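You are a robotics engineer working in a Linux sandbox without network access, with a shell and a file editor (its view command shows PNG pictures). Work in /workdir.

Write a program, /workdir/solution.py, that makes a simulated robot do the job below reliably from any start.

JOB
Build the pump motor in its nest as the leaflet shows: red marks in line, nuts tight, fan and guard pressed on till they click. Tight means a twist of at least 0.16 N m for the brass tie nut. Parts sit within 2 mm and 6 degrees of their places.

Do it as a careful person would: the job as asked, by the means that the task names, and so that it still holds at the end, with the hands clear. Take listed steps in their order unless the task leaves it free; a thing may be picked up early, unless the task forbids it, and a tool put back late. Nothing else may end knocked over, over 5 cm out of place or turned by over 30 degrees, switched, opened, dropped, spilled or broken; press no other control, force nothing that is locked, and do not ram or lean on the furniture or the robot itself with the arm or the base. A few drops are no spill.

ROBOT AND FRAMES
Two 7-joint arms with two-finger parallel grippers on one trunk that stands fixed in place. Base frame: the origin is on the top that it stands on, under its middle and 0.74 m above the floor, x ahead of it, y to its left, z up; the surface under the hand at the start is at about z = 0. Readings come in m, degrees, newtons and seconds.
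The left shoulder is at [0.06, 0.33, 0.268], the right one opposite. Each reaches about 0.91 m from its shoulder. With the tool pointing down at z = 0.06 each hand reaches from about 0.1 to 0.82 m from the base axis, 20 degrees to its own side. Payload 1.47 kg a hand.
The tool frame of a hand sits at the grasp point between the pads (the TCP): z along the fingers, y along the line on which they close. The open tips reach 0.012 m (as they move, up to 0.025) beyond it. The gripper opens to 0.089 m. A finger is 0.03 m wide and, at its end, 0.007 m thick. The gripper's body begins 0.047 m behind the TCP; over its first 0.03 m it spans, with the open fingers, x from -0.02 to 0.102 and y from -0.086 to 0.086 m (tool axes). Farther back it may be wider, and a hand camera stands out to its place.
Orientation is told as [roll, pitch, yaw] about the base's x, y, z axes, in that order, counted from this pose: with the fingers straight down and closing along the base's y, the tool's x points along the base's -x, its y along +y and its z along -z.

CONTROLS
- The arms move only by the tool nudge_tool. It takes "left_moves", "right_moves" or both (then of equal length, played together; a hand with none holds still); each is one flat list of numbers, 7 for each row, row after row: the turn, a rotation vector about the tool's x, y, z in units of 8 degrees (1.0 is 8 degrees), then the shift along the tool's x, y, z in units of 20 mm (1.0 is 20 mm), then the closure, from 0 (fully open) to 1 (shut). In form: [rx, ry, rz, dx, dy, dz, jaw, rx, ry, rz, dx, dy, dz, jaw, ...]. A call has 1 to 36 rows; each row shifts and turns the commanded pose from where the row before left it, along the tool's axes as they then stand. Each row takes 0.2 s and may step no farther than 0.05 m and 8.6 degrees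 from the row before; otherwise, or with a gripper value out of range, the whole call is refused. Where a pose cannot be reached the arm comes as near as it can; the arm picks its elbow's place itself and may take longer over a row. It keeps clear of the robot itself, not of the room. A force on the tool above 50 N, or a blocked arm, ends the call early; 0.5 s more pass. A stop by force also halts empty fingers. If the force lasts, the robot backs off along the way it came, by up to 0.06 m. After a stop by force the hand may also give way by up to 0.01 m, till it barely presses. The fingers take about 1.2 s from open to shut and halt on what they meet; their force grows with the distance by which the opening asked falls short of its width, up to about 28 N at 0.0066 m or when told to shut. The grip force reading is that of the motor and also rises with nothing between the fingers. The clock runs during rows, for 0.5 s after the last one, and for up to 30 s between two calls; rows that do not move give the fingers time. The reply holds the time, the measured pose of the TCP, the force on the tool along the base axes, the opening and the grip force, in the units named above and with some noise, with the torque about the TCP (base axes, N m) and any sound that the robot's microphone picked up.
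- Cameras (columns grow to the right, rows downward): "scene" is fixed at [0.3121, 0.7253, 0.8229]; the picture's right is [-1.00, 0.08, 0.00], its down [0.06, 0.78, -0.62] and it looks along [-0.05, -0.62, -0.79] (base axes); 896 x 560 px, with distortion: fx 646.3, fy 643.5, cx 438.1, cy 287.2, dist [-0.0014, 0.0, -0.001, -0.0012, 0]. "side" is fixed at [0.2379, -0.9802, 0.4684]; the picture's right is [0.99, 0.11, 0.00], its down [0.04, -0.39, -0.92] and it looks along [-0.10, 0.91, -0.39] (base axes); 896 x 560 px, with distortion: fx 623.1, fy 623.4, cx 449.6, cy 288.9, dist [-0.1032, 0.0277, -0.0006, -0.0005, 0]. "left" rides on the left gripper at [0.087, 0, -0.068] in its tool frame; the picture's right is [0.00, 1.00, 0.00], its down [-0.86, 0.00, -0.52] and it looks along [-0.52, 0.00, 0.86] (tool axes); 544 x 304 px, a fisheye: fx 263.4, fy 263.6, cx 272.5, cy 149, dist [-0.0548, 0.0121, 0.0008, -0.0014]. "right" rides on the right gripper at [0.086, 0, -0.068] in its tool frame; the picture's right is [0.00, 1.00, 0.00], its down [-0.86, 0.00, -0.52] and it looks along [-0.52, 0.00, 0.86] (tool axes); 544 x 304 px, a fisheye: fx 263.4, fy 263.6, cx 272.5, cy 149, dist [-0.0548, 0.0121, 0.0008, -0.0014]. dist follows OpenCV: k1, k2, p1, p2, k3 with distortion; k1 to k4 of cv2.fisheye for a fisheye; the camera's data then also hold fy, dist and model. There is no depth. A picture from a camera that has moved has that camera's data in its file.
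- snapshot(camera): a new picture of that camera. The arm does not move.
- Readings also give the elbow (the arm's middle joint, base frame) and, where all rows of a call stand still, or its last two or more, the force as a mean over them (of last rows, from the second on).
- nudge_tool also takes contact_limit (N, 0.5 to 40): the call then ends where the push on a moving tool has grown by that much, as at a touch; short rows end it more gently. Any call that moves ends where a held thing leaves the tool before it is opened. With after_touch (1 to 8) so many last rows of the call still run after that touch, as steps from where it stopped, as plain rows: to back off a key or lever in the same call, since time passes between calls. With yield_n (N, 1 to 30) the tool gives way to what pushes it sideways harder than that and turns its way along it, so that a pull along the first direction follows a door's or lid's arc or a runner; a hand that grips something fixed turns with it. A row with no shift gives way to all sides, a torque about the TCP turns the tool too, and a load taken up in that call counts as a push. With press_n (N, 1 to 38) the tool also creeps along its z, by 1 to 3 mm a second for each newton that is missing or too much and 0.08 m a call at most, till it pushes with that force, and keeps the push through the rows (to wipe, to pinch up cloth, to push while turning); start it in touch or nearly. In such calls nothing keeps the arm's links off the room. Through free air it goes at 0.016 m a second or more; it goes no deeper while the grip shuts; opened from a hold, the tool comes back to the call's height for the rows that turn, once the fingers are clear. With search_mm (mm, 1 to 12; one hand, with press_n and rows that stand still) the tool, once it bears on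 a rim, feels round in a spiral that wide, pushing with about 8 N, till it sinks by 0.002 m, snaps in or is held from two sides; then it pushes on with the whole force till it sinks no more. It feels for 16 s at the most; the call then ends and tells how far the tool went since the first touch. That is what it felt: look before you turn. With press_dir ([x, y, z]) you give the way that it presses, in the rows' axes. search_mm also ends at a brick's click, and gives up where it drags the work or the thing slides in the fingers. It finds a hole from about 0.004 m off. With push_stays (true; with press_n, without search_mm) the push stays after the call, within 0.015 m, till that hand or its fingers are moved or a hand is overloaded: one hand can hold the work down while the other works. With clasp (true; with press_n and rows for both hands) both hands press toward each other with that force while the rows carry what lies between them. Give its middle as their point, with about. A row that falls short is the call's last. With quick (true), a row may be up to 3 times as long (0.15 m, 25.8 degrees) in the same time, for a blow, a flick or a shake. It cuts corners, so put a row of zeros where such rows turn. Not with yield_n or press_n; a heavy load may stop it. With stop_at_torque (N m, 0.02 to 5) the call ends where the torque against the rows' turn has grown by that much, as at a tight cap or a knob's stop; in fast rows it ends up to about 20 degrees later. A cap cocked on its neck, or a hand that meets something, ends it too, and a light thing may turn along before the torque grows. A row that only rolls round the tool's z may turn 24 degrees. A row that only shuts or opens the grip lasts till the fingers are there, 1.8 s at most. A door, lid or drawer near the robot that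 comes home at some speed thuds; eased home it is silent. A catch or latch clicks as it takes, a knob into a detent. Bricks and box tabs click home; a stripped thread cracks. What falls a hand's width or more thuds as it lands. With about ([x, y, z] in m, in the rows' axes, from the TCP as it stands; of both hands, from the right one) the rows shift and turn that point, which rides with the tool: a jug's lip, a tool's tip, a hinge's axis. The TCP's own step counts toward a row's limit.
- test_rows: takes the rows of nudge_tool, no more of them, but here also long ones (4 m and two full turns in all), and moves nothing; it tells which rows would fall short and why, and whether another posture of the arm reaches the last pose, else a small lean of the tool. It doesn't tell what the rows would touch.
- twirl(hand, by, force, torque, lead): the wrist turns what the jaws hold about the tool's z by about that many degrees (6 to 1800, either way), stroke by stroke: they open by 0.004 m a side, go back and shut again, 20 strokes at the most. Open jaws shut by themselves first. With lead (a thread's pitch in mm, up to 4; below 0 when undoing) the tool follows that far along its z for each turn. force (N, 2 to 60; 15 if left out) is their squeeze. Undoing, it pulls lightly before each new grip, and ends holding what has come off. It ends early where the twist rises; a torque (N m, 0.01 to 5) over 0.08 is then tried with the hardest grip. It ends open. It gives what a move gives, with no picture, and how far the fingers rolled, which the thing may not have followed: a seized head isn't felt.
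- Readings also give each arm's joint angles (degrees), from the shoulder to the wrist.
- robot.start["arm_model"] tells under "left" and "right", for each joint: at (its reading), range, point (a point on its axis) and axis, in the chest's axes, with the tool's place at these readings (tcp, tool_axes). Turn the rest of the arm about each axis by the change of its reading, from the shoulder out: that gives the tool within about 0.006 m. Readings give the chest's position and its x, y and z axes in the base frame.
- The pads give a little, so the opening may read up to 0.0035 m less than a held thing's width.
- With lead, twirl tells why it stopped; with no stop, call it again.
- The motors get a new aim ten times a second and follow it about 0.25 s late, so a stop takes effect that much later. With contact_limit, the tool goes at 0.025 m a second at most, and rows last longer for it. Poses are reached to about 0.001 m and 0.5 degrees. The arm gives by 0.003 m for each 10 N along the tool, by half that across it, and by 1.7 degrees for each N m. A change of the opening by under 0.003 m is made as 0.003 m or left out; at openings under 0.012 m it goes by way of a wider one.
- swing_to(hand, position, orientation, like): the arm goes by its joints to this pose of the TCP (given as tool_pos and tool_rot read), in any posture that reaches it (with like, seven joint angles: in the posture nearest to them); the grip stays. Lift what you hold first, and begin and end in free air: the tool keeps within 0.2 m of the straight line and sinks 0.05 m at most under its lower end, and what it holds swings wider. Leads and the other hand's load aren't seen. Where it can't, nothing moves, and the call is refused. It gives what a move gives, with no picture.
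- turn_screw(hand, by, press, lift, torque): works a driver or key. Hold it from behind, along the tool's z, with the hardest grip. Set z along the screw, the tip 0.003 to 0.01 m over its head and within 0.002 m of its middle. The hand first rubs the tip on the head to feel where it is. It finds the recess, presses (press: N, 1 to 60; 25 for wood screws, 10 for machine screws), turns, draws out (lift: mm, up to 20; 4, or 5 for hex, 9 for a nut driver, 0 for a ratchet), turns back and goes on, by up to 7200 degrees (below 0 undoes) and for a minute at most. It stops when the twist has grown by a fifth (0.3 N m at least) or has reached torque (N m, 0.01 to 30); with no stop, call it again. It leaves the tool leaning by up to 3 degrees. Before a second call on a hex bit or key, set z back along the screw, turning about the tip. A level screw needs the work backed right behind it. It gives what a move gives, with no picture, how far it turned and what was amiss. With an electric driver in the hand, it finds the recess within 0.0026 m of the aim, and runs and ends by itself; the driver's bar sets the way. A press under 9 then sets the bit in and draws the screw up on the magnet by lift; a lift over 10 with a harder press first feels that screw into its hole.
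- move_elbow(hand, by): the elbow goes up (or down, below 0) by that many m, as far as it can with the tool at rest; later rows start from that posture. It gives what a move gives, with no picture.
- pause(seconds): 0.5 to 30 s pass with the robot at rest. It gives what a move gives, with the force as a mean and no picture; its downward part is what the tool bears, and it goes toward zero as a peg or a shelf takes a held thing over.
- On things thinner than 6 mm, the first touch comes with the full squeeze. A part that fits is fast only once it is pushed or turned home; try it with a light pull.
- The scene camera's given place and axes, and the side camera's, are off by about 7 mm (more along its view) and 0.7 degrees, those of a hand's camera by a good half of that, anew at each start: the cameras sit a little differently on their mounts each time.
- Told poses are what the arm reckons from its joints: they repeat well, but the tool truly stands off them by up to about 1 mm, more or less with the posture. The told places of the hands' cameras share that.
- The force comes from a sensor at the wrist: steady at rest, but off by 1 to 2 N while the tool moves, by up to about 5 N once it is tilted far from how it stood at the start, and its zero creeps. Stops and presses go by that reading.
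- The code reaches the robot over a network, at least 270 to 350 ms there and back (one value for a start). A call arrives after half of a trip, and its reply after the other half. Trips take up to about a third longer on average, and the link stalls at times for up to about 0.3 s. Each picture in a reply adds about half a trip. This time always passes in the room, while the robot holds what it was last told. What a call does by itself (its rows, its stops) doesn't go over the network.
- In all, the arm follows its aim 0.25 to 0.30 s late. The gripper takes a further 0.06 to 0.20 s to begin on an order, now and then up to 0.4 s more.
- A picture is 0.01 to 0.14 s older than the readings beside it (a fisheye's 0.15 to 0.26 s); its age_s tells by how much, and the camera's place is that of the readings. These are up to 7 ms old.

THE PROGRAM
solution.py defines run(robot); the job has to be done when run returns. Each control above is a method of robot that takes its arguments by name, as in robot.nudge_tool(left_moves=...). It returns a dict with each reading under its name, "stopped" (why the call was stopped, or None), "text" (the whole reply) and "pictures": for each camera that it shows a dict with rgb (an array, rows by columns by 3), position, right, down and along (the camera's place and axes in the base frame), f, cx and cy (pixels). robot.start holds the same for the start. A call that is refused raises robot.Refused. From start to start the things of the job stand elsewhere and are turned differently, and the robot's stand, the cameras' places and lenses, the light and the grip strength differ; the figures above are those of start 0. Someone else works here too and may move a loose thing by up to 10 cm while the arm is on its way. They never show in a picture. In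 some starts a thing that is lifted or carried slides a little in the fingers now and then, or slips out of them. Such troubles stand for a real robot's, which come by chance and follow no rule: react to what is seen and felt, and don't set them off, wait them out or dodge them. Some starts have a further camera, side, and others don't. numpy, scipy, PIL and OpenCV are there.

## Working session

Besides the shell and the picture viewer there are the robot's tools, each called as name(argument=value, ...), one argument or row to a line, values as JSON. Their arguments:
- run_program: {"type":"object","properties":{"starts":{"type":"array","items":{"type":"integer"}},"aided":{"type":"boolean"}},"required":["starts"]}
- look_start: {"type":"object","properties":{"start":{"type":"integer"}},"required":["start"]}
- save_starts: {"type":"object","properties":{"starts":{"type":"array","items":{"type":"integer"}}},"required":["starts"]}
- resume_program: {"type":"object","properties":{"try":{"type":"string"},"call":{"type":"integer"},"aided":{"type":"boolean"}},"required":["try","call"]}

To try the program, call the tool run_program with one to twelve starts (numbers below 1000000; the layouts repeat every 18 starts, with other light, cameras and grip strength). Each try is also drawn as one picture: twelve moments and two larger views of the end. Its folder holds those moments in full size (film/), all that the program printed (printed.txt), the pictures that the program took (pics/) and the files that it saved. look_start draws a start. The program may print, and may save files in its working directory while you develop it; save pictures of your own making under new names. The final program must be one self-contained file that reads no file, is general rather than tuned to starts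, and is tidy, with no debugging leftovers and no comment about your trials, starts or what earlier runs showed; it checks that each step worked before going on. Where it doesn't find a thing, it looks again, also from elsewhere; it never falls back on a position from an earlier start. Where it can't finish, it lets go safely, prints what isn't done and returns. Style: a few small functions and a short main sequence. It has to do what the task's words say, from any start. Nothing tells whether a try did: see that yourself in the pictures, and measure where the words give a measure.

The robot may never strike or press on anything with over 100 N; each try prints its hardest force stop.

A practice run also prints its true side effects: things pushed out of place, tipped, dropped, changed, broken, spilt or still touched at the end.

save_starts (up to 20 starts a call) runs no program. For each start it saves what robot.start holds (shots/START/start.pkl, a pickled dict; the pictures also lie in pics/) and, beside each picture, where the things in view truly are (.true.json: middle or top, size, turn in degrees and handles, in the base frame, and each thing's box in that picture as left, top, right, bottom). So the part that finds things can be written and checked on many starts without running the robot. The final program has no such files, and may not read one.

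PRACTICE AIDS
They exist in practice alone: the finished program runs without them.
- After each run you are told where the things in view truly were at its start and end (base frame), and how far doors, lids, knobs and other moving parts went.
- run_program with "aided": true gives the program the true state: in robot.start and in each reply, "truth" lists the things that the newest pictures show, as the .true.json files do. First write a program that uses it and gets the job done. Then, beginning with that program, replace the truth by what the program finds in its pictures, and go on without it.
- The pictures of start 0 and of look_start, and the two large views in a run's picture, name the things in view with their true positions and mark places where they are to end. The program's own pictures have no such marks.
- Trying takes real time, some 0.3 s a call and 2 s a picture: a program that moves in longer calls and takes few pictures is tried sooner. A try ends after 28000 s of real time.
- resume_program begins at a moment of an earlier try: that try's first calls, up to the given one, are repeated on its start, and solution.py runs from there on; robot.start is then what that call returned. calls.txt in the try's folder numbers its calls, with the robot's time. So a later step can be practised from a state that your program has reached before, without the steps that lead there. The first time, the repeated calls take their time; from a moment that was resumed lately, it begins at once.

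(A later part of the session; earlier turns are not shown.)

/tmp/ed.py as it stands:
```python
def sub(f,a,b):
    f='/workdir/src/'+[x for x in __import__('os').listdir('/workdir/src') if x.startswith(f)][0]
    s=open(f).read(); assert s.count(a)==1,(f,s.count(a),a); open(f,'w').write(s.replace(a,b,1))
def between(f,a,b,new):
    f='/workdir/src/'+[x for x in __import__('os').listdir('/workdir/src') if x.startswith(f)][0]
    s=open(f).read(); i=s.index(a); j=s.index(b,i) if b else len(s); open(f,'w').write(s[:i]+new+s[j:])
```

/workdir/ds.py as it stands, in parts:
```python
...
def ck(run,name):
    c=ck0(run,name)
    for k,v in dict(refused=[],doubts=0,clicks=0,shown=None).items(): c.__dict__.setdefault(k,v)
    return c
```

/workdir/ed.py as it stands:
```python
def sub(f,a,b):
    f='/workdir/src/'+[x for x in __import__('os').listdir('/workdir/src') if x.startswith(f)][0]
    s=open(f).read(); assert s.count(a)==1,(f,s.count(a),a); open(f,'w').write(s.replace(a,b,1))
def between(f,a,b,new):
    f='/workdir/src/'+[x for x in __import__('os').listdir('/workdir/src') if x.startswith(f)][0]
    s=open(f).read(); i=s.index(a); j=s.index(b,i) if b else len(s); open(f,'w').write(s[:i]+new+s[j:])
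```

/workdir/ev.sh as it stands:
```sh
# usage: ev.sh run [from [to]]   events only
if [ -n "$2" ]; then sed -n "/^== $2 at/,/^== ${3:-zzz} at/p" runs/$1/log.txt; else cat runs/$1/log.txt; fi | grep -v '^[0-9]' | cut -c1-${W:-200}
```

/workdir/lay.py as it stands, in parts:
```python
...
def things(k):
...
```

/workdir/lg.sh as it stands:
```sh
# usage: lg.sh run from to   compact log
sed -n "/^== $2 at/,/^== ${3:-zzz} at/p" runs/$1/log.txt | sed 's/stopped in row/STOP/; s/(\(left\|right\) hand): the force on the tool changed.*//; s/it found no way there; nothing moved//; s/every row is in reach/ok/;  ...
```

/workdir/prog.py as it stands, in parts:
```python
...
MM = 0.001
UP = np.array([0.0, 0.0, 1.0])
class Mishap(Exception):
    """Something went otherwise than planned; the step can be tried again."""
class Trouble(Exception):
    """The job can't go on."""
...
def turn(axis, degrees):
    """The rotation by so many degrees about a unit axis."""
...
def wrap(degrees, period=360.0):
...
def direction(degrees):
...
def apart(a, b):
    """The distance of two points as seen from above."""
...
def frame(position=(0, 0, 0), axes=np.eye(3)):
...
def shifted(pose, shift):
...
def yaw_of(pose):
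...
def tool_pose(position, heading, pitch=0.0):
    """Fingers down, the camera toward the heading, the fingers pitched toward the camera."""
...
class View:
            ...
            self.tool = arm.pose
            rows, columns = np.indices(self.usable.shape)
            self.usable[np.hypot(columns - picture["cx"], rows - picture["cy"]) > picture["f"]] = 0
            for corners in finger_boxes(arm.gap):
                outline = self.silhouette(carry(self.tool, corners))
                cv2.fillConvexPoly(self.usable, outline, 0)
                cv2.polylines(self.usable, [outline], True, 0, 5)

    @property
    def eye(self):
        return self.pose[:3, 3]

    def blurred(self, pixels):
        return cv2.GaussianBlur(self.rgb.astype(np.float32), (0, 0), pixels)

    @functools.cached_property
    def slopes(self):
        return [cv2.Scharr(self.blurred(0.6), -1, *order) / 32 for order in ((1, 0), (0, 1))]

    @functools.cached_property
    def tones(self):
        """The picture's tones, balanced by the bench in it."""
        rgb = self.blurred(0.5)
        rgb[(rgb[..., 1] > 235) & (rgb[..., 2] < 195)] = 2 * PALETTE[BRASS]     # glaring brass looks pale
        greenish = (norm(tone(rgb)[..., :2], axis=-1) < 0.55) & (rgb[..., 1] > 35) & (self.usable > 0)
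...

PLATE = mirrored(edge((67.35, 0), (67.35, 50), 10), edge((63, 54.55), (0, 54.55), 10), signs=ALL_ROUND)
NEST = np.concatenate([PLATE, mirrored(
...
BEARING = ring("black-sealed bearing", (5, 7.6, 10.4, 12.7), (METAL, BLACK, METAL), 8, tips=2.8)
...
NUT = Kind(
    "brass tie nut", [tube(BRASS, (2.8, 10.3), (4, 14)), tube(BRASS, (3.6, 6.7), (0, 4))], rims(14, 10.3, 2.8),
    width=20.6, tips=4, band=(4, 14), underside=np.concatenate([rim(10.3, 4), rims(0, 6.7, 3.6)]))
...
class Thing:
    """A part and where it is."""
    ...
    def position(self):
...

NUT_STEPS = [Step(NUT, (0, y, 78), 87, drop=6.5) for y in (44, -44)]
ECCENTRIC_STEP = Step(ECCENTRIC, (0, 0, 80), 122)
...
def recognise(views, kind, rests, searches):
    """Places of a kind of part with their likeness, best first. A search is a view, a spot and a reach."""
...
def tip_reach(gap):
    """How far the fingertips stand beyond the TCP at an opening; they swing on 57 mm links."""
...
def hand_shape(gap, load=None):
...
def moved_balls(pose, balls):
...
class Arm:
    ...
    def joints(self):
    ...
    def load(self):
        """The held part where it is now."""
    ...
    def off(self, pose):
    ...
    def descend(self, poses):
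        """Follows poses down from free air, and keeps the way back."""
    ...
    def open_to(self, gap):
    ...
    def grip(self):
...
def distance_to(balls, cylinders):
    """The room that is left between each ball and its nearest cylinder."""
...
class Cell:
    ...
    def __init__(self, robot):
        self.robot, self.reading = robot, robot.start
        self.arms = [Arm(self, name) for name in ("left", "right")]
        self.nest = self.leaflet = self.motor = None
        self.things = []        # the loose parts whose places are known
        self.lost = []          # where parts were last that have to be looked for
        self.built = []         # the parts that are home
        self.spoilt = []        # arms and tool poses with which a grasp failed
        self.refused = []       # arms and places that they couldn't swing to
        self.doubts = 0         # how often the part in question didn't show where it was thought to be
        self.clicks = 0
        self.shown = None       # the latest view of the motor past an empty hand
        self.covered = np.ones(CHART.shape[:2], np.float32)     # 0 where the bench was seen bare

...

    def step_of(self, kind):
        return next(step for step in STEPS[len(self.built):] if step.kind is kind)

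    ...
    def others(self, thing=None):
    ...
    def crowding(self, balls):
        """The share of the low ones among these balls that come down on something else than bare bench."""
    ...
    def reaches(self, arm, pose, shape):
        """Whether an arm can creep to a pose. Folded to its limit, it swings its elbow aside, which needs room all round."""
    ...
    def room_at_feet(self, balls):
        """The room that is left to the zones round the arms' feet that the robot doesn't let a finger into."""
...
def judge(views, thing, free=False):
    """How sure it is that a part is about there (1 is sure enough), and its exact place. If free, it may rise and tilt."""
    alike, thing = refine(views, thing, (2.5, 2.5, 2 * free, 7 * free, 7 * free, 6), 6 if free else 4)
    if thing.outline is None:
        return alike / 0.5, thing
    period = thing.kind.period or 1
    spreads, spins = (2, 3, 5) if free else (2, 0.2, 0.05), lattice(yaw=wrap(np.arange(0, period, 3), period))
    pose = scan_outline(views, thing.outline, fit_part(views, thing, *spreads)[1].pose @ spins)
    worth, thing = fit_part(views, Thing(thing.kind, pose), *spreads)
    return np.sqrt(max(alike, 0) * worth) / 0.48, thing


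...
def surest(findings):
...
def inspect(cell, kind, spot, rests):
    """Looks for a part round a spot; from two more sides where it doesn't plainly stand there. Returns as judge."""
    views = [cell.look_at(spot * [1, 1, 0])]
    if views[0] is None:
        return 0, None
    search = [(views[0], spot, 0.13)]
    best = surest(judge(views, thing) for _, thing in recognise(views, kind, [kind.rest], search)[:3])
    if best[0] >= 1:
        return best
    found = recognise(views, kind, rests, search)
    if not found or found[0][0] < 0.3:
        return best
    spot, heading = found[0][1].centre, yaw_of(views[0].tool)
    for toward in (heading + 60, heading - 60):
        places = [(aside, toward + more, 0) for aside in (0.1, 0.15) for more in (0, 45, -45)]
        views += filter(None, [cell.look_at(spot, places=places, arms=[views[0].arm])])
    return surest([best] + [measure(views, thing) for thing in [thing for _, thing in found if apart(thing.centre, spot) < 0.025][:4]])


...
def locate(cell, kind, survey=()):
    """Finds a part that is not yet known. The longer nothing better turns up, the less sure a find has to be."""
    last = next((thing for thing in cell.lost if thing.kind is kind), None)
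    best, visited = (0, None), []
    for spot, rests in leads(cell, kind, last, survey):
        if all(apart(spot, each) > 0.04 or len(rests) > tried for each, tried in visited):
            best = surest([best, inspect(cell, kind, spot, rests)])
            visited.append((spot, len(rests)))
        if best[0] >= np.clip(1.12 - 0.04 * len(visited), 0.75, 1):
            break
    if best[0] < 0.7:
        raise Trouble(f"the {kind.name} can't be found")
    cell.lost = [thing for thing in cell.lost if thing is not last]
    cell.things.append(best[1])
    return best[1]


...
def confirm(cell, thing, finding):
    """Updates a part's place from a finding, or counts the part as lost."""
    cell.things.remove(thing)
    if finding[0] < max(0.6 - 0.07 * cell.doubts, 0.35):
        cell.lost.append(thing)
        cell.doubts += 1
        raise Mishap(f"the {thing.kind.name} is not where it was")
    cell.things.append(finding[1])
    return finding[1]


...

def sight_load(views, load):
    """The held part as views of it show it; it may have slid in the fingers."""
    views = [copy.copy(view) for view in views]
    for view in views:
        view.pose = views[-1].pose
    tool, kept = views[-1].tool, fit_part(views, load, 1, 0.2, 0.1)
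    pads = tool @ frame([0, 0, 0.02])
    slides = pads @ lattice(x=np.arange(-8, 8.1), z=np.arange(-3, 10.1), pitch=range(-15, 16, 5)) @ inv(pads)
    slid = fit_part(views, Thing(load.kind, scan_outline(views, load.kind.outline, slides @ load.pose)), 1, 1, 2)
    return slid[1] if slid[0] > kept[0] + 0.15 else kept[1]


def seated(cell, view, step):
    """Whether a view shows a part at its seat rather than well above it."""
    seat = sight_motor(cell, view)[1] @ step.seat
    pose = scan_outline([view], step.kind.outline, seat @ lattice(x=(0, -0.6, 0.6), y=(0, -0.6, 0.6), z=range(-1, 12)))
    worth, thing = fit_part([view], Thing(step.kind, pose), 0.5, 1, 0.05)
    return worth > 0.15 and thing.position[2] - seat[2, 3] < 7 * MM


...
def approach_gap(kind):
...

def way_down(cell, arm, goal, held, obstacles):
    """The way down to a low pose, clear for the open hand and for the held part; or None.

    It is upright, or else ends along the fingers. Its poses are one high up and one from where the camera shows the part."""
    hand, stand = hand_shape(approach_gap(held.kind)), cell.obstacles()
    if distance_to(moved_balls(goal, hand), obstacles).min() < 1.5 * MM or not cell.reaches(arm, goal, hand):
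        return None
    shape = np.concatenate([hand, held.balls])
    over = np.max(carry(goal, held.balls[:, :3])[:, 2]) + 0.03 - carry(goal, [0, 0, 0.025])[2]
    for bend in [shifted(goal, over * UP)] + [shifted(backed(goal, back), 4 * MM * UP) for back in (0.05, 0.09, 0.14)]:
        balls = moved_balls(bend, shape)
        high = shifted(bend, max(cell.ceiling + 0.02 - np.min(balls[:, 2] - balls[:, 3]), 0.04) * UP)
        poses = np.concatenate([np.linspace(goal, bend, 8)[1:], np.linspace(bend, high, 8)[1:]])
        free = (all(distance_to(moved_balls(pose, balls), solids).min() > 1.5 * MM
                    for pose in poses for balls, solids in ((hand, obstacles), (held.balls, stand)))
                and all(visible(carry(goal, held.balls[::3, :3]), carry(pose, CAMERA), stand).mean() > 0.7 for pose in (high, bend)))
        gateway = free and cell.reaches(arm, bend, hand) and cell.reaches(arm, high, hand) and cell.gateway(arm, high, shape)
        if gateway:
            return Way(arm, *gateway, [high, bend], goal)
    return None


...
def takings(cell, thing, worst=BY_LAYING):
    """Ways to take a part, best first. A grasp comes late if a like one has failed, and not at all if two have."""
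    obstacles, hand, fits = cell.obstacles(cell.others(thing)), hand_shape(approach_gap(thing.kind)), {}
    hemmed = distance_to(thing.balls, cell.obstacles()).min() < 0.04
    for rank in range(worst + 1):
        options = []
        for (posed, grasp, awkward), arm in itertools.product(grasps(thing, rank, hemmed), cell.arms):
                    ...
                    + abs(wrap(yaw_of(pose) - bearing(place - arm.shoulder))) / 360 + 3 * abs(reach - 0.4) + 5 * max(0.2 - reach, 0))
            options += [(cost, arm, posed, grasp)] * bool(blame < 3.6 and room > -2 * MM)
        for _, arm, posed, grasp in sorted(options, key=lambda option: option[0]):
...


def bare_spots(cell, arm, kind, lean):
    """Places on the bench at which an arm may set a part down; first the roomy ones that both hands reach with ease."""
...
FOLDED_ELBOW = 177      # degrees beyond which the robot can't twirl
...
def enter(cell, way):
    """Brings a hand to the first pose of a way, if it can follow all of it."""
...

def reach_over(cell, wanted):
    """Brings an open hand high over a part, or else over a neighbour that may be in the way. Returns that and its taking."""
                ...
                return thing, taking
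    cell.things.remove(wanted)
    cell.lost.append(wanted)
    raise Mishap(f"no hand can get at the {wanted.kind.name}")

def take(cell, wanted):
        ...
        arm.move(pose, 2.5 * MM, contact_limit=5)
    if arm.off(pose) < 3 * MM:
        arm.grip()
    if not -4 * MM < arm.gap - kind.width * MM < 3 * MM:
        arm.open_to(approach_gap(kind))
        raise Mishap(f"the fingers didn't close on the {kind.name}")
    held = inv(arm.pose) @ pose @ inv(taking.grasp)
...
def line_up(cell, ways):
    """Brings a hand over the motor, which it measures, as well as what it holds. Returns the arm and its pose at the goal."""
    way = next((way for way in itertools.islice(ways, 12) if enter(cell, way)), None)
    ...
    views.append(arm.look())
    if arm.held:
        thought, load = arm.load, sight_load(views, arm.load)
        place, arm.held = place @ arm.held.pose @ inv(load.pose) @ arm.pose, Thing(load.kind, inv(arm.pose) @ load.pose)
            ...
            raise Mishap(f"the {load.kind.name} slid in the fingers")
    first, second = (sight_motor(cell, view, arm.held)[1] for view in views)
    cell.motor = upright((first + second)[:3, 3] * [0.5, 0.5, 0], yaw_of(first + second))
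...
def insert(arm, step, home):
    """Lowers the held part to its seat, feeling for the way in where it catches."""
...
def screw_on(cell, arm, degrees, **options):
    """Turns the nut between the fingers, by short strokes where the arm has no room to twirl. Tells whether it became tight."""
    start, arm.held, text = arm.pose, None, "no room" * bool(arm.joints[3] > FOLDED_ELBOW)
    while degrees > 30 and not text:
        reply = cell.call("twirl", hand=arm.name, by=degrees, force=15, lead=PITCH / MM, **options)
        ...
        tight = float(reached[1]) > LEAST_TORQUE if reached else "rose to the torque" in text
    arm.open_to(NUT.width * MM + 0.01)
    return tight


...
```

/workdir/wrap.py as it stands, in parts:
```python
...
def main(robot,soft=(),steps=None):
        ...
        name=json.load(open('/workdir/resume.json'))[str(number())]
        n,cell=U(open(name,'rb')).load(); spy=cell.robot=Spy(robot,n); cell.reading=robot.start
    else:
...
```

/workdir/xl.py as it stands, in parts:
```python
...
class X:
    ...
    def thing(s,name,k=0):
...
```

```bash
cd /workdir && W=170 sh ev.sh 024_start131 | grep -i "rotor\|PRINT" | head -70; echo; grep -h "INSPECT rotor" runs/024*/log.txt runs/019*/log.txt | awk '{for(i=1;i<=NF;i++) if($i ~ /\]$/){printf "%s ", $(i+1); break}}'
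```

```text
INSPECT rotor [0.451 0.24 ] 1.10 rotor [454.1 243.4 -21.3] y-0 t5 ERR -208.9,-121.6,-21.3
LOCATED rotor [454.1 243.4 -21.3] y-0 t5 ERR -208.9,-121.6,-21.3
PRINT Trying again: the black-sealed bearing is not where it was.
OVER rotor left rank 1 lean 2 heading -15 crowd 0.0
CONFIRM 1.46 rotor [454.8 243.5 -21.3] y-0 t5 ERR -208.2,-121.5,-21.3
CONFIRM 1.31 rotor [454.4 243.5 -21.5] y-0 t5 ERR -208.6,-121.5,-21.5
PRINT Trying again: the fingers didn't close on the rotor.
OVER rotor left rank 1 lean -3 heading -60 crowd 0.0
CONFIRM 1.37 rotor [454.0 243.7 -21.6] y0 t5 ERR -209.0,-121.3,-21.6
CONFIRM 1.18 rotor [453.2 243.6 -21.6] y0 t5 ERR -209.8,-121.4,-21.6
PRINT Trying again: the fingers didn't close on the rotor.
OVER rotor left rank 1 lean 4 heading 45 crowd 0.0
CONFIRM 1.45 rotor [453.0 244.0 -21.7] y0 t5 ERR -210.0,-121.0,-21.7
CONFIRM 0.82 rotor [458.4 245.8 -0.0] y0 t0 ERR -204.6,-119.2,-0.0
PRINT Trying again: the rotor lies otherwise than it seemed.
OVER rotor left rank 0 lean 0 heading -105 crowd 0.0
CONFIRM 0.63 rotor [450.7 240.9 -0.0] y0 t0 ERR -212.3,-124.1,-0.0
CONFIRM 0.85 rotor [449.7 233.9 -0.0] y0 t0 ERR -213.3,-131.1,-0.0
PRINT Trying again: the rotor lies otherwise than it seemed.
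OVER rotor left rank 0 lean 0 heading 90 crowd 0.0
CONFIRM 1.09 rotor [450.6 248.1 -0.0] y0 t0 ERR -212.4,-116.9,-0.0
CONFIRM 1.32 rotor [459.0 242.2 -18.3] y0 t10 ERR -204.0,-122.8,-18.3
PRINT Trying again: the rotor lies otherwise than it seemed.
OVER rotor left rank 1 lean -4 heading -150 crowd 0.0
CONFIRM 1.34 rotor [457.4 238.2 -18.3] y0 t11 ERR -205.6,-126.8,-18.3
CONFIRM 1.23 rotor [461.3 244.3 -26.2] y0 t13 ERR -201.7,-120.7,-26.2
PRINT Trying again: the rotor lies otherwise than it seemed.
OVER rotor left rank 1 lean -2 heading 120 crowd 0.0
CONFIRM 1.35 rotor [461.6 240.6 -26.0] y-0 t13 ERR -201.4,-124.4,-26.0
CONFIRM 1.21 rotor [461.9 239.3 -25.9] y-0 t13 ERR -201.1,-125.7,-25.9
PRINT Trying again: the fingers didn't close on the rotor.
OVER rotor left rank 1 lean 12 heading 15 crowd 0.0
CONFIRM 1.30 rotor [460.9 241.3 -25.8] y-0 t13 ERR -202.1,-123.7,-25.8
CONFIRM 1.43 rotor [458.4 240.4 -19.6] y0 t8 ERR -204.6,-124.6,-19.6
PRINT Trying again: the rotor lies otherwise than it seemed.
OVER rotor left rank 1 lean -7 heading 150 crowd 0.0
CONFIRM 1.36 rotor [455.5 239.8 -19.5] y0 t8 ERR -207.5,-125.2,-19.5
CONFIRM 1.20 rotor [455.0 240.1 -19.6] y0 t9 ERR -208.0,-124.9,-19.6
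PRINT Trying again: the fingers didn't close on the rotor.
OVER rotor left rank 1 lean 13 heading -46 crowd 0.0
CONFIRM 1.39 rotor [458.1 239.0 -19.6] y0 t8 ERR -204.9,-126.0,-19.6
CONFIRM 1.30 rotor [458.1 239.3 -19.6] y0 t8 ERR -204.9,-125.7,-19.6
PRINT Trying again: the fingers didn't close on the rotor.
OVER rotor left rank 1 lean 12 heading 180 crowd 0.0
CONFIRM 1.62 rotor [456.9 240.9 -19.7] y0 t8 ERR -206.1,-124.1,-19.7
CONFIRM 1.44 rotor [456.5 240.3 -19.9] y0 t8 ERR -206.5,-124.7,-19.9
PRINT Trying again: the fingers didn't close on the rotor.
OVER rotor left rank 1 lean -19 heading 28 crowd 0.0
CONFIRM 1.36 rotor [458.1 240.7 -19.9] y0 t8 ERR -204.9,-124.3,-19.9
CONFIRM 1.18 rotor [458.3 239.9 -19.9] y0 t8 ERR -204.7,-125.1,-19.9
PRINT Trying again: the fingers didn't close on the rotor.
OVER rotor left rank 1 lean 1 heading 60 crowd 0.0
CONFIRM 1.58 rotor [457.0 238.8 -19.9] y-0 t8 ERR -206.0,-126.2,-19.9
CONFIRM 1.38 rotor [457.0 238.5 -20.0] y-0 t8 ERR -206.0,-126.5,-20.0
PRINT Trying again: the fingers didn't close on the rotor.
OVER rotor left rank 1 lean 27 heading -78 crowd 0.0
CONFIRM 1.64 rotor [455.0 236.7 -20.1] y-0 t7 ERR -208.0,-128.3,-20.1
CONFIRM 1.60 rotor [454.3 236.9 -20.3] y-0 t7 ERR -208.7,-128.1,-20.3
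PRINT Trying again: the fingers didn't close on the rotor.
PRINT STOPPED the rotor can't be handled 3

1.61 1.78 1.13 1.48 1.10 1.75 1.61 1.42 1.70 1.76 1.68 1.53 1.71 1.20 1.45 1.61 1.69 1.69 1.70 1.66 1.67 1.79 1.65 1.47 
```

```bash
cd /workdir && grep -h "SEATED" runs/024*/log.txt | awk '{print $2,$3}' | sort | uniq -c; grep -h "PRINT Trying" runs/024*/log.txt | sort | uniq -c | sort -rn | head -30; grep -h -A12 VERIFY runs/024_start137/log.txt runs/024_start141/log.txt | grep "rolled\|stopped"
```

```text
     20 black True
      8 colla True
     10 crank True
      9 eccen True
      8 fan True
      8 guard True
     20 nut True
      8 red True
      8 rod True
     10 rotor True
     12 shiel True
     10 space True
     11 stato True
     13 PRINT Trying again: no hand can get at the black-sealed bearing.
     11 PRINT Trying again: the red-sealed bearing slid in the fingers.
      9 PRINT Trying again: the fingers didn't close on the rotor.
      5 PRINT Trying again: the rotor lies otherwise than it seemed.
      5 PRINT Trying again: the brass tie nut slipped out of the fingers.
      3 PRINT Trying again: the red-sealed bearing lies otherwise than it seemed.
      3 PRINT Trying again: the piston rod slid in the fingers.
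      3 PRINT Trying again: the black-sealed bearing is not where it was.
      2 PRINT Trying again: the stator is not where it was.
      2 PRINT Trying again: the fingers didn't close on the brass tie nut.
      2 PRINT Trying again: the fingers didn't close on the black-sealed bearing.
      2 PRINT Trying again: the eccentric slipped out of the fingers.
      2 PRINT Trying again: the black-sealed bearing slipped out of the fingers.
      1 PRINT Trying again: the stator stuck 4 mm short of its seat.
      1 PRINT Trying again: the stator slipped out of the fingers.
      1 PRINT Trying again: the stator slid in the fingers.
      1 PRINT Trying again: the fingers didn't close on the stator.
      1 PRINT Trying again: the fingers didn't close on the guard.
      1 PRINT Trying again: the eccentric lies otherwise than it seemed.
      1 PRINT Trying again: the crankcase is not where it was.
      1 PRINT Trying again: the brass tie nut slid in the fingers.
      1 PRINT Trying again: the brass tie nut lies otherwise than it seemed.
      1 PRINT Trying again: the brass spacer slid in the fingers.
      1 PRINT Trying again: the brass spacer lies otherwise than it seemed.
      1 PRINT Trying again: the blue collar slipped out of the fingers.
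      1 PRINT Trying again: the blue collar slid in the fingers.
fingers rolled: 1.0
stopped: the twist at the wrist rose to the torque asked for
fingers rolled: 1.0
stopped: the twist at the wrist rose to the torque asked for
fingers rolled: 17.0
stopped: the twist at the wrist rose to the torque asked for
fingers rolled: 2.0
stopped: the twist at the wrist rose to the torque asked for
```

```bash
cd /workdir && for f in runs/024*/log.txt; do grep -B9 "didn't close on the \(brass\|black\|stator\|guard\)" $f | grep -v "snap\|test ev" | sed "s/^/$(basename $(dirname $f)|cut -c10-) /; s/stopped in row/STOP/; s/(\(left\|right\) hand): the force on the tool changed.*//" | cut -c1-150 ; done
```

```text
126 CONFIRM 1.79 black [225.8 319.9 -0.0] y0 t0 ERR -0.2,-0.1,-0.0
126 236 386.4 nudge l contact=10 p[220.3 319.7 61.7] r[0.0 -10.0 179.7] F[0.5 0.0 0.4] g41.6  
126 237 387.5 nudge l  p[220.1 319.7 61.7] r[0.0 -10.0 179.7] F[0.44 -0.16 0.46] g41.6  
126 CONFIRM 1.70 black [225.8 320.1 0.1] y0 t0 ERR -0.2,0.1,0.1
126 239 390.0 nudge l contact=5 p[220.1 320.4 38.7] r[0.0 -10.0 -179.8] F[0.4 0.1 0.8] g41.6 q[-12 -36 23 181 20 45 -10] 
126 240 391.7 nudge l contact=5 p[220.1 320.4 38.9] r[0.0 -10.0 -179.8] F[0.3 0.4 0.8] g41.6 q[-11 -36 23 181 20 45 -10] 
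126 241 392.7 nudge l  p[220.1 320.4 38.9] r[0.0 -10.0 -179.8] F[0.43 0.16 0.85] g41.6 q[-11 -36 23 181 20 45 -10] 
126 PRINT Trying again: the fingers didn't close on the black-sealed bearing.
126 --
126 CONFIRM 1.93 nut [31.2 -240.1 0.0] y0 t0 ERR 0.2,-0.1,0.0
126 601 946.2 nudge r contact=10 p[27.6 -228.5 68.1] r[0.4 -20.1 -74.8] F[-0.3 -0.3 0.9] g36.0  
126 602 947.3 nudge r  p[27.4 -228.3 68.2] r[0.3 -20.1 -74.8] F[-0.39 -0.31 0.72] g36.0  
126 CONFIRM 1.88 nut [31.2 -240.2 -0.2] y0 t0 ERR 0.2,-0.2,-0.2
126 604 949.3 nudge r contact=5 p[27.6 -227.9 62.9] r[0.4 -20.0 -74.8] F[-0.3 -0.3 0.7] g36.0 q[91 -49 24 181 19 68 -12] right hand out of reach, appr
126 605 952.8 nudge r contact=5 p[27.7 -228.0 62.9] r[0.3 -20.0 -74.8] F[-0.3 -0.3 0.7] g36.0 q[91 -49 24 181 19 68 -12] 
126 606 953.9 nudge r  p[27.7 -228.0 62.9] r[0.3 -20.0 -74.8] F[-0.35 -0.24 0.76] g36.0 q[91 -49 24 181 19 68 -12] 
126 PRINT Trying again: the fingers didn't close on the brass tie nut.
141 CONFIRM 1.83 black [19.6 -168.0 0.1] y0 t0 ERR 0.6,-0.0,0.1
141 210 403.7 nudge r contact=10 p[23.0 -172.1 62.2] r[0.0 -10.2 -45.0] F[0.1 0.0 0.3] g41.5  
141 211 404.8 nudge r  p[22.9 -172.1 62.4] r[0.0 -10.2 -45.0] F[0.05 0.02 0.19] g41.5  
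141 CONFIRM 1.78 black [19.6 -168.1 -0.2] y0 t0 ERR 0.6,-0.1,-0.2
141 213 407.5 nudge r contact=5 p[23.6 -172.6 38.0] r[-0.1 -10.3 -45.0] F[0.0 0.4 0.1] g41.5 q[128 -38 -31 181 -33 48 -6] 
141 214 409.1 nudge r contact=5 p[24.0 -171.6 30.0] r[0.2 -9.8 -45.0] F[0.1 0.0 0.3] g41.5 q[131 -36 -37 181 -39 45 -2] 
141 215 411.0 nudge r  p[24.0 -171.6 30.0] r[0.2 -9.6 -44.9] F[0.07 0.02 0.3] g0.0 q[131 -36 -37 181 -39 45 -3] 
141 216 412.9 nudge r  p[24.0 -171.6 30.0] r[0.2 -9.6 -44.9] F[0.07 0.03 0.25] g41.5 q[131 -36 -37 181 -39 45 -3] 
141 PRINT Trying again: the fingers didn't close on the black-sealed bearing.
141 --
141 CONFIRM 1.90 nut [-0.8 -414.0 -0.0] y0 t0 ERR 0.2,-0.0,-0.0
141 431 791.9 nudge r contact=10 p[-7.6 -425.1 67.6] r[-0.2 -15.1 60.0] F[0.1 -0.4 0.2] g36.7 q[-94 -65 -46 181 -39 77 25] 
141 432 793.0 nudge r  p[-7.7 -425.1 67.8] r[-0.1 -15.0 60.0] F[0.02 -0.3 0.05] g36.7 q[-94 -65 -46 181 -39 77 25] 
141 CONFIRM 1.83 nut [-1.0 -414.0 0.3] y-0 t0 ERR 0.0,-0.0,0.3
141 434 795.2 nudge r contact=5 p[-7.9 -425.9 63.8] r[-0.1 -15.1 60.0] F[0.1 -0.1 0.2] g36.7 q[-92 -65 -50 181 -42 78 27] right hand out of reach, app
141 435 798.9 nudge r contact=5 p[-7.9 -425.8 63.8] r[-0.1 -15.1 60.0] F[0.2 0.0 0.2] g36.7 q[-92 -65 -50 181 -42 78 26] 
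141 436 800.0 nudge r  p[-7.9 -425.8 63.8] r[-0.1 -15.1 60.0] F[0.15 -0.02 0.21] g36.7 q[-92 -65 -50 181 -42 78 26] 
141 PRINT Trying again: the fingers didn't close on the brass tie nut.
141 --
141 CONFIRM 0.85 guard [83.3 220.9 0.1] y39 t0 ERR -0.7,-0.1,0.1 y6.2
141 993 1959.2 nudge l contact=10 p[85.6 211.0 137.6] r[0.2 -14.8 107.9] F[0.0 0.0 1.0] g40.5  
141 994 1960.2 nudge l  p[85.6 211.3 137.3] r[0.2 -14.8 107.9] F[-0.22 -0.33 0.64] g40.5  
141 CONFIRM 0.89 guard [83.5 220.2 0.2] y31 t0 ERR -0.5,-0.8,0.2 y-2.2
141 996 1963.7 nudge l contact=5 p[83.3 221.3 94.2] r[-0.1 -15.0 105.4] F[-0.5 0.0 0.8] g40.5 q[66 -64 15 181 13 77 -8] 
141 997 1965.4 nudge l contact=5 p[83.3 222.5 92.4] r[0.0 -15.0 105.4] F[-0.1 -0.1 0.8] g40.5 q[60 -66 24 181 20 79 -14] 
141 998 1966.4 nudge l  p[83.2 222.5 92.4] r[0.0 -15.0 105.4] F[-0.08 -0.01 0.8] g40.5 q[60 -66 24 181 20 79 -14] 
141 PRINT Trying again: the fingers didn't close on the guard.
142 CONFIRM 1.18 stato [130.1 193.4 -0.1] y0 t0 ERR 0.1,0.4,-0.1
142 297 602.8 nudge r contact=10 p[123.3 167.9 171.4] r[0.0 9.9 -105.2] F[0.0 0.3 -0.1] g71.5  
142 298 604.0 nudge r  p[123.2 167.9 171.9] r[0.0 9.9 -105.2] F[0.07 0.09 -0.19] g71.5  
142 CONFIRM 1.21 stato [130.1 193.5 -0.1] y0 t0 ERR 0.1,0.5,-0.1
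142 300 611.0 nudge r contact=5 p[129.6 191.2 39.2] r[0.0 10.2 -105.0] F[0.1 0.1 0.3] g71.5  
142 301 612.7 nudge r contact=5 p[129.9 192.3 30.2] r[0.0 10.2 -105.0] F[0.2 0.0 0.1] g71.5  
142 302 615.0 nudge r  p[129.7 192.2 29.9] r[0.0 10.2 -104.7] F[0.26 0.04 0.04] g0.0  
142 303 617.1 nudge r  p[129.7 192.2 29.8] r[0.0 10.2 -104.7] F[0.21 0.03 0.07] g71.5  
142 PRINT Trying again: the fingers didn't close on the stator.
```

```bash
cd /workdir && cp -r src src_old6 && python - <<'E'
from ed import *
# below the bench
sub('p6_','''    if thing.outline is None:
        return alike / 0.5, thing
''','''    if thing.outline is None:
        return alike / 0.5 * thing.possible, thing
''')
sub('p6_','return np.sqrt(max(alike, 0) * worth) / 0.48, thing','return np.sqrt(max(alike, 0) * worth) / 0.48 * thing.possible, thing')
sub('p3_','''    @functools.cached_property
    def balls(self):''','''    @property
    def possible(self):
        """Whether it stays above the bench."""
        return bool(self.balls[:, 2].min() > -5 * MM)

    @functools.cached_property
    def balls(self):''')
# phantoms
sub('p6_','''    """Finds a part that is not yet known. The longer nothing better turns up, the less sure a find has to be."""
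    last = next((thing for thing in cell.lost if thing.kind is kind), None)
    best, visited = (0, None), []
''','''    """Finds a part that is not yet known. The longer nothing better turns up, the less sure a find has to be."""
    last = next((thing for thing in cell.lost if thing.kind is kind), None)
    finds, visited = [], []
''')
sub('p6_','''            best = surest([best, inspect(cell, kind, spot, rests)])
            visited.append((spot, len(rests)))
        if best[0] >= np.clip(1.12 - 0.04 * len(visited), 0.75, 1):
            break
    if best[0] < 0.7:
        raise Trouble(f"the {kind.name} can't be found")
    cell.lost = [thing for thing in cell.lost if thing is not last]
    cell.things.append(best[1])
    return best[1]
''','''            sure, thing = inspect(cell, kind, spot, rests)
            visited.append((spot, len(rests)))
            if sure > 0.7:
                finds.append((sure * 0.75 ** sum(apart(thing.centre, each) < 0.025 for each in cell.blanks), thing))
        if surest(finds)[0] >= np.clip(1.12 - 0.04 * len(visited), 0.75, 1):
            break
    if not finds:
        raise Trouble(f"the {kind.name} can't be found")
    cell.lost = [thing for thing in cell.lost if thing is not last]
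    cell.things.append(surest(finds)[1])
    return cell.things[-1]
''')
sub('p5_','''        self.refused = []  ''','''        self.blanks = []        # places where the fingers shut on nothing
        self.refused = []  ''')
sub('p5_','''    def step_of(self, kind):''','''    def lose(self, thing):
        self.things.remove(thing)
        self.lost.append(thing)

    def step_of(self, kind):''')
sub('p6_','''    cell.things.remove(thing)
    if finding[0] < max(0.6 - 0.07 * cell.doubts, 0.35):
        cell.lost.append(thing)
        cell.doubts += 1
        raise Mishap(f"the {thing.kind.name} is not where it was")
    cell.things.append(finding[1])
''','''    if finding[0] < max(0.6 - 0.07 * cell.doubts, 0.35):
        cell.lose(thing)
        cell.doubts += 1
        raise Mishap(f"the {thing.kind.name} is not where it was")
    cell.things.remove(thing)
    cell.things.append(finding[1])
''')
sub('p8_','''    cell.things.remove(wanted)
    cell.lost.append(wanted)
''','''    cell.lose(wanted)
''')
sub('p8_','''    if arm.off(pose) < 3 * MM:
        arm.grip()
    if not -4 * MM < arm.gap - kind.width * MM < 3 * MM:
        arm.open_to(approach_gap(kind))
''','''    if arm.off(pose) > 3 * MM:
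        raise Mishap(f"the fingers didn't get round the {kind.name}")
    arm.grip()
    if not -4 * MM < arm.gap - kind.width * MM < 3 * MM:
        cell.lose(thing)
        cell.blanks.append(thing.centre)
        arm.open_to(approach_gap(kind))
''')
# no sight_load
between('p6_','def sight_load','def seated','')
between('p8_','''    if arm.held:
        thought''','    first, second','')
sub('p8_','"""Brings a hand over the motor, which it measures, as well as what it holds. Returns the arm and its pose at the goal."""','"""Brings a hand over the motor, which it measures. Returns the arm and its pose at the goal."""')
# nuts
sub('p3_','87, drop=6.5)','87, drop=4.6)')
sub('p8_','''    start, arm.held, text = arm.pose, None, "no room" * bool(arm.joints[3] > FOLDED_ELBOW)
''','''    start, loose = arm.pose, [arm.load] if arm.held else []
    arm.held, text = None, "no room" * bool(arm.joints[3] > FOLDED_ELBOW)
''')
sub('p8_','''    arm.open_to(NUT.width * MM + 0.01)
    return tight
''','''    empty = arm.gap < NUT.width * MM - 0.004
    arm.open_to(NUT.width * MM + 0.01)
    if empty:
        cell.lost += loose
        raise Mishap("the nut is not on its stud")
    return tight
''')
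# on the nest plate
sub('p6_','''    found = recognise(views, kind, rests, search)
''','''    on_nest = [shifted(rest, NEST_TOP * UP) for rest in rests if apart(spot, cell.nest[:3, 3]) < 0.12]
    found = recognise(views, kind, rests + on_nest, search)
''')
sub('p2_','PLATE = mirrored','NEST_TOP = 10 * MM\nPLATE = mirrored')
sub('p7_','room > -2 * MM','room > -6 * MM')
E
sed -i "/hook('sight_load'/d" wrap.py; sed -i "/prog.sight_load/d" off.py; sed -i "s/dict(refused=\[\],/dict(refused=[],blanks=[],/" ds.py
sed -i "s/cell.reading=robot.start$/cell.reading=robot.start; cell.__dict__.setdefault('blanks',[])/" wrap.py; grep -n blanks wrap.py; sh build.sh; cat build.sh; cat solution.py; python smoke.py 14 1000 stub | tail -3
echo '{"140":"/workdir/runs/024_start140/my/ck_s1.pkl"}' > resume.json
```

```text
75:        n,cell=U(open(name,'rb')).load(); spy=cell.robot=Spy(robot,n); cell.reading=robot.start; cell.__dict__.setdefault('blanks',[])
cat /workdir/src/p*.py > /workdir/prog.py
import sys; sys.path.insert(0,'/workdir')
import wrap
def run(robot): wrap.main(robot,soft=('seated',))
built
```

```bash
cd /workdir && cat > solution.py <<'E'
import sys; sys.path.insert(0,'/workdir')
import wrap
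def run(robot): wrap.main(robot,soft=('seated',),steps=2)
E
```

```text
(no output)
```

resume_program(
  try="024_start140",
  call=290,
  aided=true,
)

```text
start 140: the program ran to its end; ended at 753 s after 161 calls; force stops 0; side effects: none; picture: runs/025_start140/film.png
truly, at the start (base frame, m): end shield middle [0.002, 0.45, 0.039], turned -175.0 degrees; black-sealed bearing middle [0.351, 0.201, 0.004], turned -95.0 degrees; black-sealed bearing middle [0.054, 0.251, 0.004], turned 15.0 degrees; small stator middle [0.2, 0.384, 0.023], turned 96.0 degrees; small rotor middle [0.202, 0.051, 0.053], turned 65.0 degrees; brass spacer middle [0.332, 0.519, 0.008], turned -68.0 degrees; flanged crankcase middle [0.075, -0.124, 0.023], turned 82.0 degrees; weighted eccentric middle [0.212, -0.092, 0.008], turned -25.0 degrees; red-sealed bearing middle [0.282, -0.005, 0.004], turned 56.0 degrees; piston rod middle [0.337, -0.281, 0.01], turned -142.0 degrees; blue collar middle [0.159, -0.011, 0.005], turned 136.0 degrees; brass tie nut middle [0.126, 0.097, 0.007], turned -100.0 degrees; brass tie nut middle [0.046, 0.179, 0.007], turned -132.0 degrees; white fan middle [0.234, 0.289, 0.007], turned 86.0 degrees; four-legged guard middle [0.195, 0.555, 0.033], turned -120.0 degrees; pump motor leaflet middle [0.506, 0.171, 0.133], turned -87.0 degrees
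truly, at the end (base frame, m): end shield middle [0.205, 0.19, 0.049], turned 90.0 degrees; black-sealed bearing middle [0.351, 0.201, 0.004], turned -95.0 degrees; black-sealed bearing middle [0.054, 0.251, 0.004], turned 15.0 degrees; small stator middle [0.2, 0.384, 0.023], turned 96.0 degrees; small rotor middle [0.202, 0.051, 0.053], turned 65.0 degrees; brass spacer middle [0.332, 0.519, 0.008], turned -68.0 degrees; flanged crankcase middle [0.075, -0.124, 0.023], turned 82.0 degrees; weighted eccentric middle [0.212, -0.092, 0.008], turned -25.0 degrees; red-sealed bearing middle [0.282, -0.005, 0.004], turned 56.0 degrees; piston rod middle [0.337, -0.281, 0.01], turned -142.0 degrees; blue collar middle [0.159, -0.011, 0.005], turned 136.0 degrees; brass tie nut middle [0.126, 0.097, 0.007], turned -100.0 degrees; brass tie nut middle [0.339, -0.05, 0.007], turned 48.0 degrees; white fan middle [0.234, 0.289, 0.007], turned 86.0 degrees; four-legged guard middle [0.195, 0.555, 0.033], turned -120.0 degrees; electric cross screwdriver middle [0.211, -0.91, 0.159], turned -90.0 degrees
Trying again: no hand can get at the black-sealed bearing.
Trying again: no hand can get at the black-sealed bearing.
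Trying again: no hand can get at the black-sealed bearing.
Trying again: no hand can get at the black-sealed bearing.
Trying again: no hand can get at the black-sealed bearing.
Trying again: no hand can get at the black-sealed bearing.
Trying again: no hand can get at the black-sealed bearing.
Trying again: no hand can get at the black-sealed bearing.
Trying again: no hand can get at the black-sealed bearing.
Trying again: no hand can get at the black-sealed bearing.
Trying again: no hand can get at the black-sealed bearing.
Trying again: no hand can get at the black-sealed bearing.
Trying again: no hand can get at the black-sealed bearing.
STOPPED the black-sealed bearing can't be handled 1
```

```bash
cd /workdir; grep -v "^==" runs/025_start140/log.txt | cut -c1-330 | sed -n '1,16p;36,62p' | grep -v "nudge\|snap\|CONF"
```

```text
292 test left hand would fall short: row 12 (row 12: the arm would meet the robot's body; short by 0.021 m and 0.0 degrees; no clear posture reaches the last pose from here)
293 test every row is in reach
294 test left hand would fall short: row 12 (row 12: the arm would meet the robot's body; short by 0.022 m and 0.0 degrees; no clear posture reaches the last pose from here)
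295 test every row is in reach
296 test left hand would fall short: row 12 (row 12: the arm would meet the robot's body; short by 0.021 m and 0.0 degrees; no clear posture reaches the last pose from here)
297 test every row is in reach
299 589.7 swing l  p[339.0 326.5 253.9] r[-1.7 1.4 -143.8] F[0.8 -0.4 0.0] g41.7 q[14 -40 -9 147 -8 74 45] 
300 591.9 swing l  p[294.5 588.4 327.9] r[-2.2 1.0 -113.2] F[0.5 -0.7 -0.2] g41.7 q[-39 -26 -6 125 -5 80 23] 
301 594.8 swing l  p[24.8 747.8 380.6] r[0.1 -0.1 -85.1] F[0.5 -0.2 -0.1] g41.7 q[-91 -11 -3 103 0 88 1] 
302 test every row is in reach
303 597.5 swing r  p[440.6 -572.3 308.6] r[0.4 0.1 -168.1] F[0.3 0.3 -0.2] g36.9 q[-31 -6 -2 110 0 75 -44] 
304 599.8 swing r  p[465.0 -96.4 234.7] r[0.1 -0.5 -61.4] F[0.4 0.4 -0.4] g36.9 q[3 -1 27 116 0 64 -88] 
305 602.5 swing r  p[42.1 139.5 162.4] r[-0.1 0.0 45.2] F[0.2 0.4 -0.4] g36.9 q[88 4 4 123 -1 53 -133] 
306 test every row is in reach
322 632.6 swing r  p[340.3 -50.1 162.7] r[0.1 0.0 -135.0] F[0.2 0.6 -0.5] g20.7 q[46 -9 -1 138 0 51 0] 
323 test every row is in reach
332 655.2 swing r  p[445.0 -510.6 269.0] r[0.0 -0.3 154.9] F[0.0 0.6 -0.4] g36.9 q[-25 -10 0 120 0 69 0] 
333 657.7 swing r  p[22.2 -748.9 380.3] r[-0.3 0.0 84.9] F[0.2 0.7 -0.5] g36.9 q[-92 -10 -3 103 0 87 0] 
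334 test left hand would fall short: row 12 (row 12: the arm would meet the robot's body; short by 0.02 m and 0.0 degrees; no clear posture reaches the last pose from here; it does with the tool turned by [-15.0, 0.0, 0.0] degrees about the base axes)
335 test every row is in reach
336 test left hand would fall short: row 12 (row 12: the arm would meet the robot's body; short by 0.02 m and 0.0 degrees; no clear posture reaches the last pose from here; it does with the tool turned by [-11.0, 9.0, 6.0] degrees about the base axes)
337 test every row is in reach
338 test left hand would fall short: row 12 (row 12: the arm would meet the robot's body; short by 0.019 m and 0.0 degrees; no clear posture reaches the last pose from here; it does with the tool turned by [-15.0, 0.0, 0.0] degrees about the base axes)
339 test every row is in reach
PRINT Trying again: no hand can get at the black-sealed bearing.
340 663.7 swing l  p[330.7 370.0 289.3] r[8.4 3.3 121.8] F[0.3 -0.2 0.5] g41.7 q[-11 -35 -2 137 5 85 -72] 
341 666.3 swing l  p[72.6 185.0 155.1] r[0.0 17.1 -30.0] F[0.1 -1.1 -1.7] g41.7 q[69 -59 -1 171 10 82 -144] 
INSPECT black [0.053 0.252] 1.64 black [53.2 251.6 0.0] y0 t0 ERR -0.8,0.6,0.0
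LOCATED black [53.2 251.6 0.0] y0 t0 ERR -0.8,0.6,0.0
344 test left hand would fall short: row 12 (row 12: the arm would meet the robot's body; short by 0.021 m and 0.0 degrees; no clear posture reaches the last pose from here; it does with the tool turned by [-11.0, 8.0, 7.0] degrees about the base axes)
345 test every row is in reach
```

```bash
cd /workdir && python - <<'E'
from ed import *
sub('p7_','room > -6 * MM','room > -2 * MM')
sub('p7_','''def way_down(cell, arm, goal, held, obstacles):
    """The way down to a low pose, clear for the open hand and for the held part; or None.
''','''def way_down(cell, arm, goal, held, obstacles, shut=False):
    """The way down to a low pose, clear for the open or shut hand and for the held part; or None.
''')
sub('p7_','hand, stand = hand_shape(approach_gap(held.kind)), cell.obstacles()','hand, stand = hand_shape(0 if shut else approach_gap(held.kind)), cell.obstacles()')
sub('p7_','def bare_spots(','''def pushings(cell, thing):
    """Ways to push a part into the open with the side of the shut fingers, best first."""
    hand, obstacles, options = hand_shape(0), cell.obstacles(cell.others(thing)), []
    for toward, facing, roll in itertools.product(range(0, 360, 15), (0, 180), (-50, -40, -25, 0, 25, 40, 50)):
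        behind = thing.centre * [1, 1, 0] + 2.5 * MM * UP - (thing.kind.radius + 0.02) * direction(toward)
        start = tool_pose(behind, toward + facing) @ frame(axes=turn([1, 0, 0], roll))
        start = start @ frame([0, -7.5 * MM * np.sign(roll), -tip_reach(0)])
        shifts = np.outer(np.linspace(0, 0.075, 8), direction(toward))
        swept = np.concatenate([moved_balls(shifted(start, shift), hand) for shift in shifts])
        rooms = [distance_to(moved_balls(frame(shift), thing.balls), obstacles).min() for shift in shifts]
        room = min(cell.room_at_feet(swept), distance_to(swept, obstacles).min())
        if room > 1.5 * MM and min(rooms) > rooms[0] - 2 * MM and rooms[-1] > rooms[0] + 0.01:
            options.append((cell.crowding(swept) / 20 - min(room, 0.01) - rooms[-1] / 4, start, shifted(start, shifts[-1])))
    for (_, start, end), arm in itertools.product(sorted(options, key=lambda option: option[0]), cell.arms):
        way = way_down(cell, arm, start, Thing(thing.kind, inv(start) @ thing.pose), cell.obstacles(cell.others()), shut=True)
        if way and cell.reaches(arm, end, hand):
            yield replace(way, poses=[*way.poses, start], goal=end)


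def bare_spots(''')
sub('p8_','''    cell.lose(wanted)
    raise Mishap(f"no hand can get at the {wanted.kind.name}")
''','''    push_out(cell, wanted)
    raise Mishap(f"no hand could grip the {wanted.kind.name} where it was")
''')
sub('p8_','def reach_over(','''def push_out(cell, thing):
    """Slides a part out of a tight corner, if there is a way; it then has to be looked for."""
    ways = list(itertools.islice(pushings(cell, thing), 20))
    cell.lose(thing)
    for way in ways:
        way.arm.open_to(0)
        if enter(cell, way):
            way.arm.descend([*way.poses[1:], way.goal])
            return


def reach_over(''')
E
sh build.sh; cat > t8.py <<'E'
from ds import *
import prog,time
cell=ck('024_start140','end')
r=pickle.load(open(sorted(glob.glob('runs/024_start140/my/0*.pkl'))[-1],'rb'))['read']
cell.reading=r
t=[t for t in cell.things+cell.lost if t.kind is BEARING and t.position[0]<0.1][0]
if t not in cell.things: cell.things.append(t)
t0=time.time()
for w in itertools.islice(pushings(cell,t),20):
    s=w.poses[-1]; b=moved_balls(s,hand_shape(0))
    print(w.arm.name,s[:3,3].round(3),w.goal[:3,3].round(3),s[:3,2].round(2),round(yaw_of(s)),round(cell.room_at_feet(b)*1e3,1),round((b[:,2]-b[:,3]).min()*1e3,1),w.poses[1][:3,3].round(3),w.gate[:3,3].round(3))
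print(time.time()-t0)
E
OMP_NUM_THREADS=1 python t8.py
```

```text
left [0.086 0.242 0.026] [0.011 0.242 0.026] [ 0.    0.64 -0.77] 180 4.3 4.1 [0.086 0.209 0.069] [0.086 0.209 0.159]
0.7824094295501709
```

```bash
cd /workdir && cat >> t8.py <<'E'
thing=t
hand, obstacles, options = hand_shape(0), cell.obstacles(cell.others(thing)), []
for toward, facing, roll in itertools.product(range(0, 360, 15), (0, 180), (-50, -40, -25, 0, 25, 40, 50)):
    behind = thing.centre * [1, 1, 0] + 2.5 * MM * UP - (thing.kind.radius + 0.02) * direction(toward)
    start = tool_pose(behind, toward + facing) @ frame(axes=turn([1, 0, 0], roll))
    start = start @ frame([0, -7.5 * MM * np.sign(roll), -tip_reach(0)])
    shifts = np.outer(np.linspace(0, 0.075, 8), direction(toward))
    swept = np.concatenate([moved_balls(shifted(start, shift), hand) for shift in shifts])
    rooms = [distance_to(moved_balls(frame(shift), thing.balls), obstacles).min() for shift in shifts]
    a,b = cell.room_at_feet(swept), distance_to(swept, obstacles).min()
    if min(a,b)>-6*MM:
        end=shifted(start,shifts[-1])
        print(toward,facing,roll,np.round([a*1e3,b*1e3,min(rooms)*1e3,rooms[0]*1e3,rooms[-1]*1e3],1),[(cell.reaches(arm,start,hand),cell.reaches(arm,end,hand),bool(way_down(cell, arm, start, Thing(thing.kind, inv(start) @ thing.pose), cell.obstacles(cell.others()), shut=True))) for arm in cell.arms])
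E
OMP_NUM_THREADS=1 python t8.py
```

```text
left [0.086 0.242 0.026] [0.011 0.242 0.026] [ 0.    0.64 -0.77] 180 4.3 4.1 [0.086 0.209 0.069] [0.086 0.209 0.159]
0.7678070068359375
0 180 -50 [ 8.8 -1.9 -1.4 -1.2 24.3] [(False, True, False), (False, False, False)]
0 180 -40 [ 3.8  1.1 -1.4 -1.2 24.3] [(True, True, True), (False, False, False)]
15 0 40 [-4.6 -1.1 -5.5 -1.2  8.7] [(True, True, True), (False, False, False)]
15 180 -40 [-4.6 -1.1 -5.5 -1.2  8.7] [(True, True, True), (False, False, False)]
165 0 -50 [ 2.2 -2.4 -2.  -1.2 19.1] [(True, True, False), (False, False, False)]
165 0 -40 [-3.3  2.4 -2.  -1.2 19.1] [(True, True, True), (False, False, False)]
165 180 40 [-3.3  2.4 -2.  -1.2 19.1] [(True, True, True), (False, False, False)]
165 180 50 [ 2.2 -2.4 -2.  -1.2 19.1] [(True, True, False), (False, False, False)]
180 0 -40 [ 3.7  3.3 -1.2 -1.2 33.8] [(True, True, True), (False, False, False)]
195 0 -40 [-4.  -1.1 -1.2 -1.2 46.2] [(True, True, False), (False, False, False)]
195 180 40 [-4.  -1.1 -1.2 -1.2 46.2] [(True, True, False), (False, False, False)]
345 0 40 [-3.3  2.4 -1.2 -1.2 31.2] [(True, True, False), (False, False, False)]
345 0 50 [ 2.2 -2.4 -1.2 -1.2 31.2] [(True, True, False), (False, False, False)]
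345 180 -50 [ 2.2 -2.4 -1.2 -1.2 31.2] [(True, True, False), (False, False, False)]
345 180 -40 [-3.3  2.4 -1.2 -1.2 31.2] [(True, True, False), (False, False, False)]
```

```bash
cd /workdir && python - <<'E'
from ed import *
sub('p7_','itertools.product(range(0, 360, 15), (0, 180), (-50, -40, -25, 0, 25, 40, 50))','itertools.product(range(0, 360, 10), (0, 180), range(-56, 57, 4))')
sub('p7_','if room > 1.5 * MM and','if room > MM and')
E
sh build.sh; sed -i '/^thing=t/,$d' t8.py; OMP_NUM_THREADS=1 python t8.py
```

```text
left [0.086 0.24  0.025] [0.011 0.24  0.025] [ 0.    0.69 -0.72] 180 7.2 4.2 [0.086 0.205 0.065] [0.086 0.205 0.158]
left [0.086 0.242 0.026] [0.011 0.242 0.026] [ 0.    0.64 -0.77] 180 4.3 4.1 [0.086 0.209 0.069] [0.086 0.209 0.159]
left [0.083 0.233 0.025] [0.009 0.246 0.025] [ 0.13  0.73 -0.67] 170 13.5 4.1 [0.077 0.196 0.062] [0.077 0.196 0.158]
left [0.083 0.233 0.025] [0.009 0.246 0.025] [ 0.13  0.73 -0.67] -10 13.5 4.1 [0.077 0.196 0.062] [0.077 0.196 0.158]
left [0.084 0.234 0.025] [0.01  0.247 0.025] [ 0.12  0.68 -0.72] 170 12.3 4.2 [0.078 0.2   0.065] [0.078 0.2   0.158]
left [0.084 0.234 0.025] [0.01  0.247 0.025] [ 0.12  0.68 -0.72] -10 12.3 4.2 [0.078 0.2   0.065] [0.078 0.2   0.158]
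left [0.021 0.242 0.026] [0.096 0.242 0.026] [ 0.    0.64 -0.77] 180 4.9 4.1 [0.021 0.209 0.069] [0.021 0.209 0.159]
4.621251106262207
```

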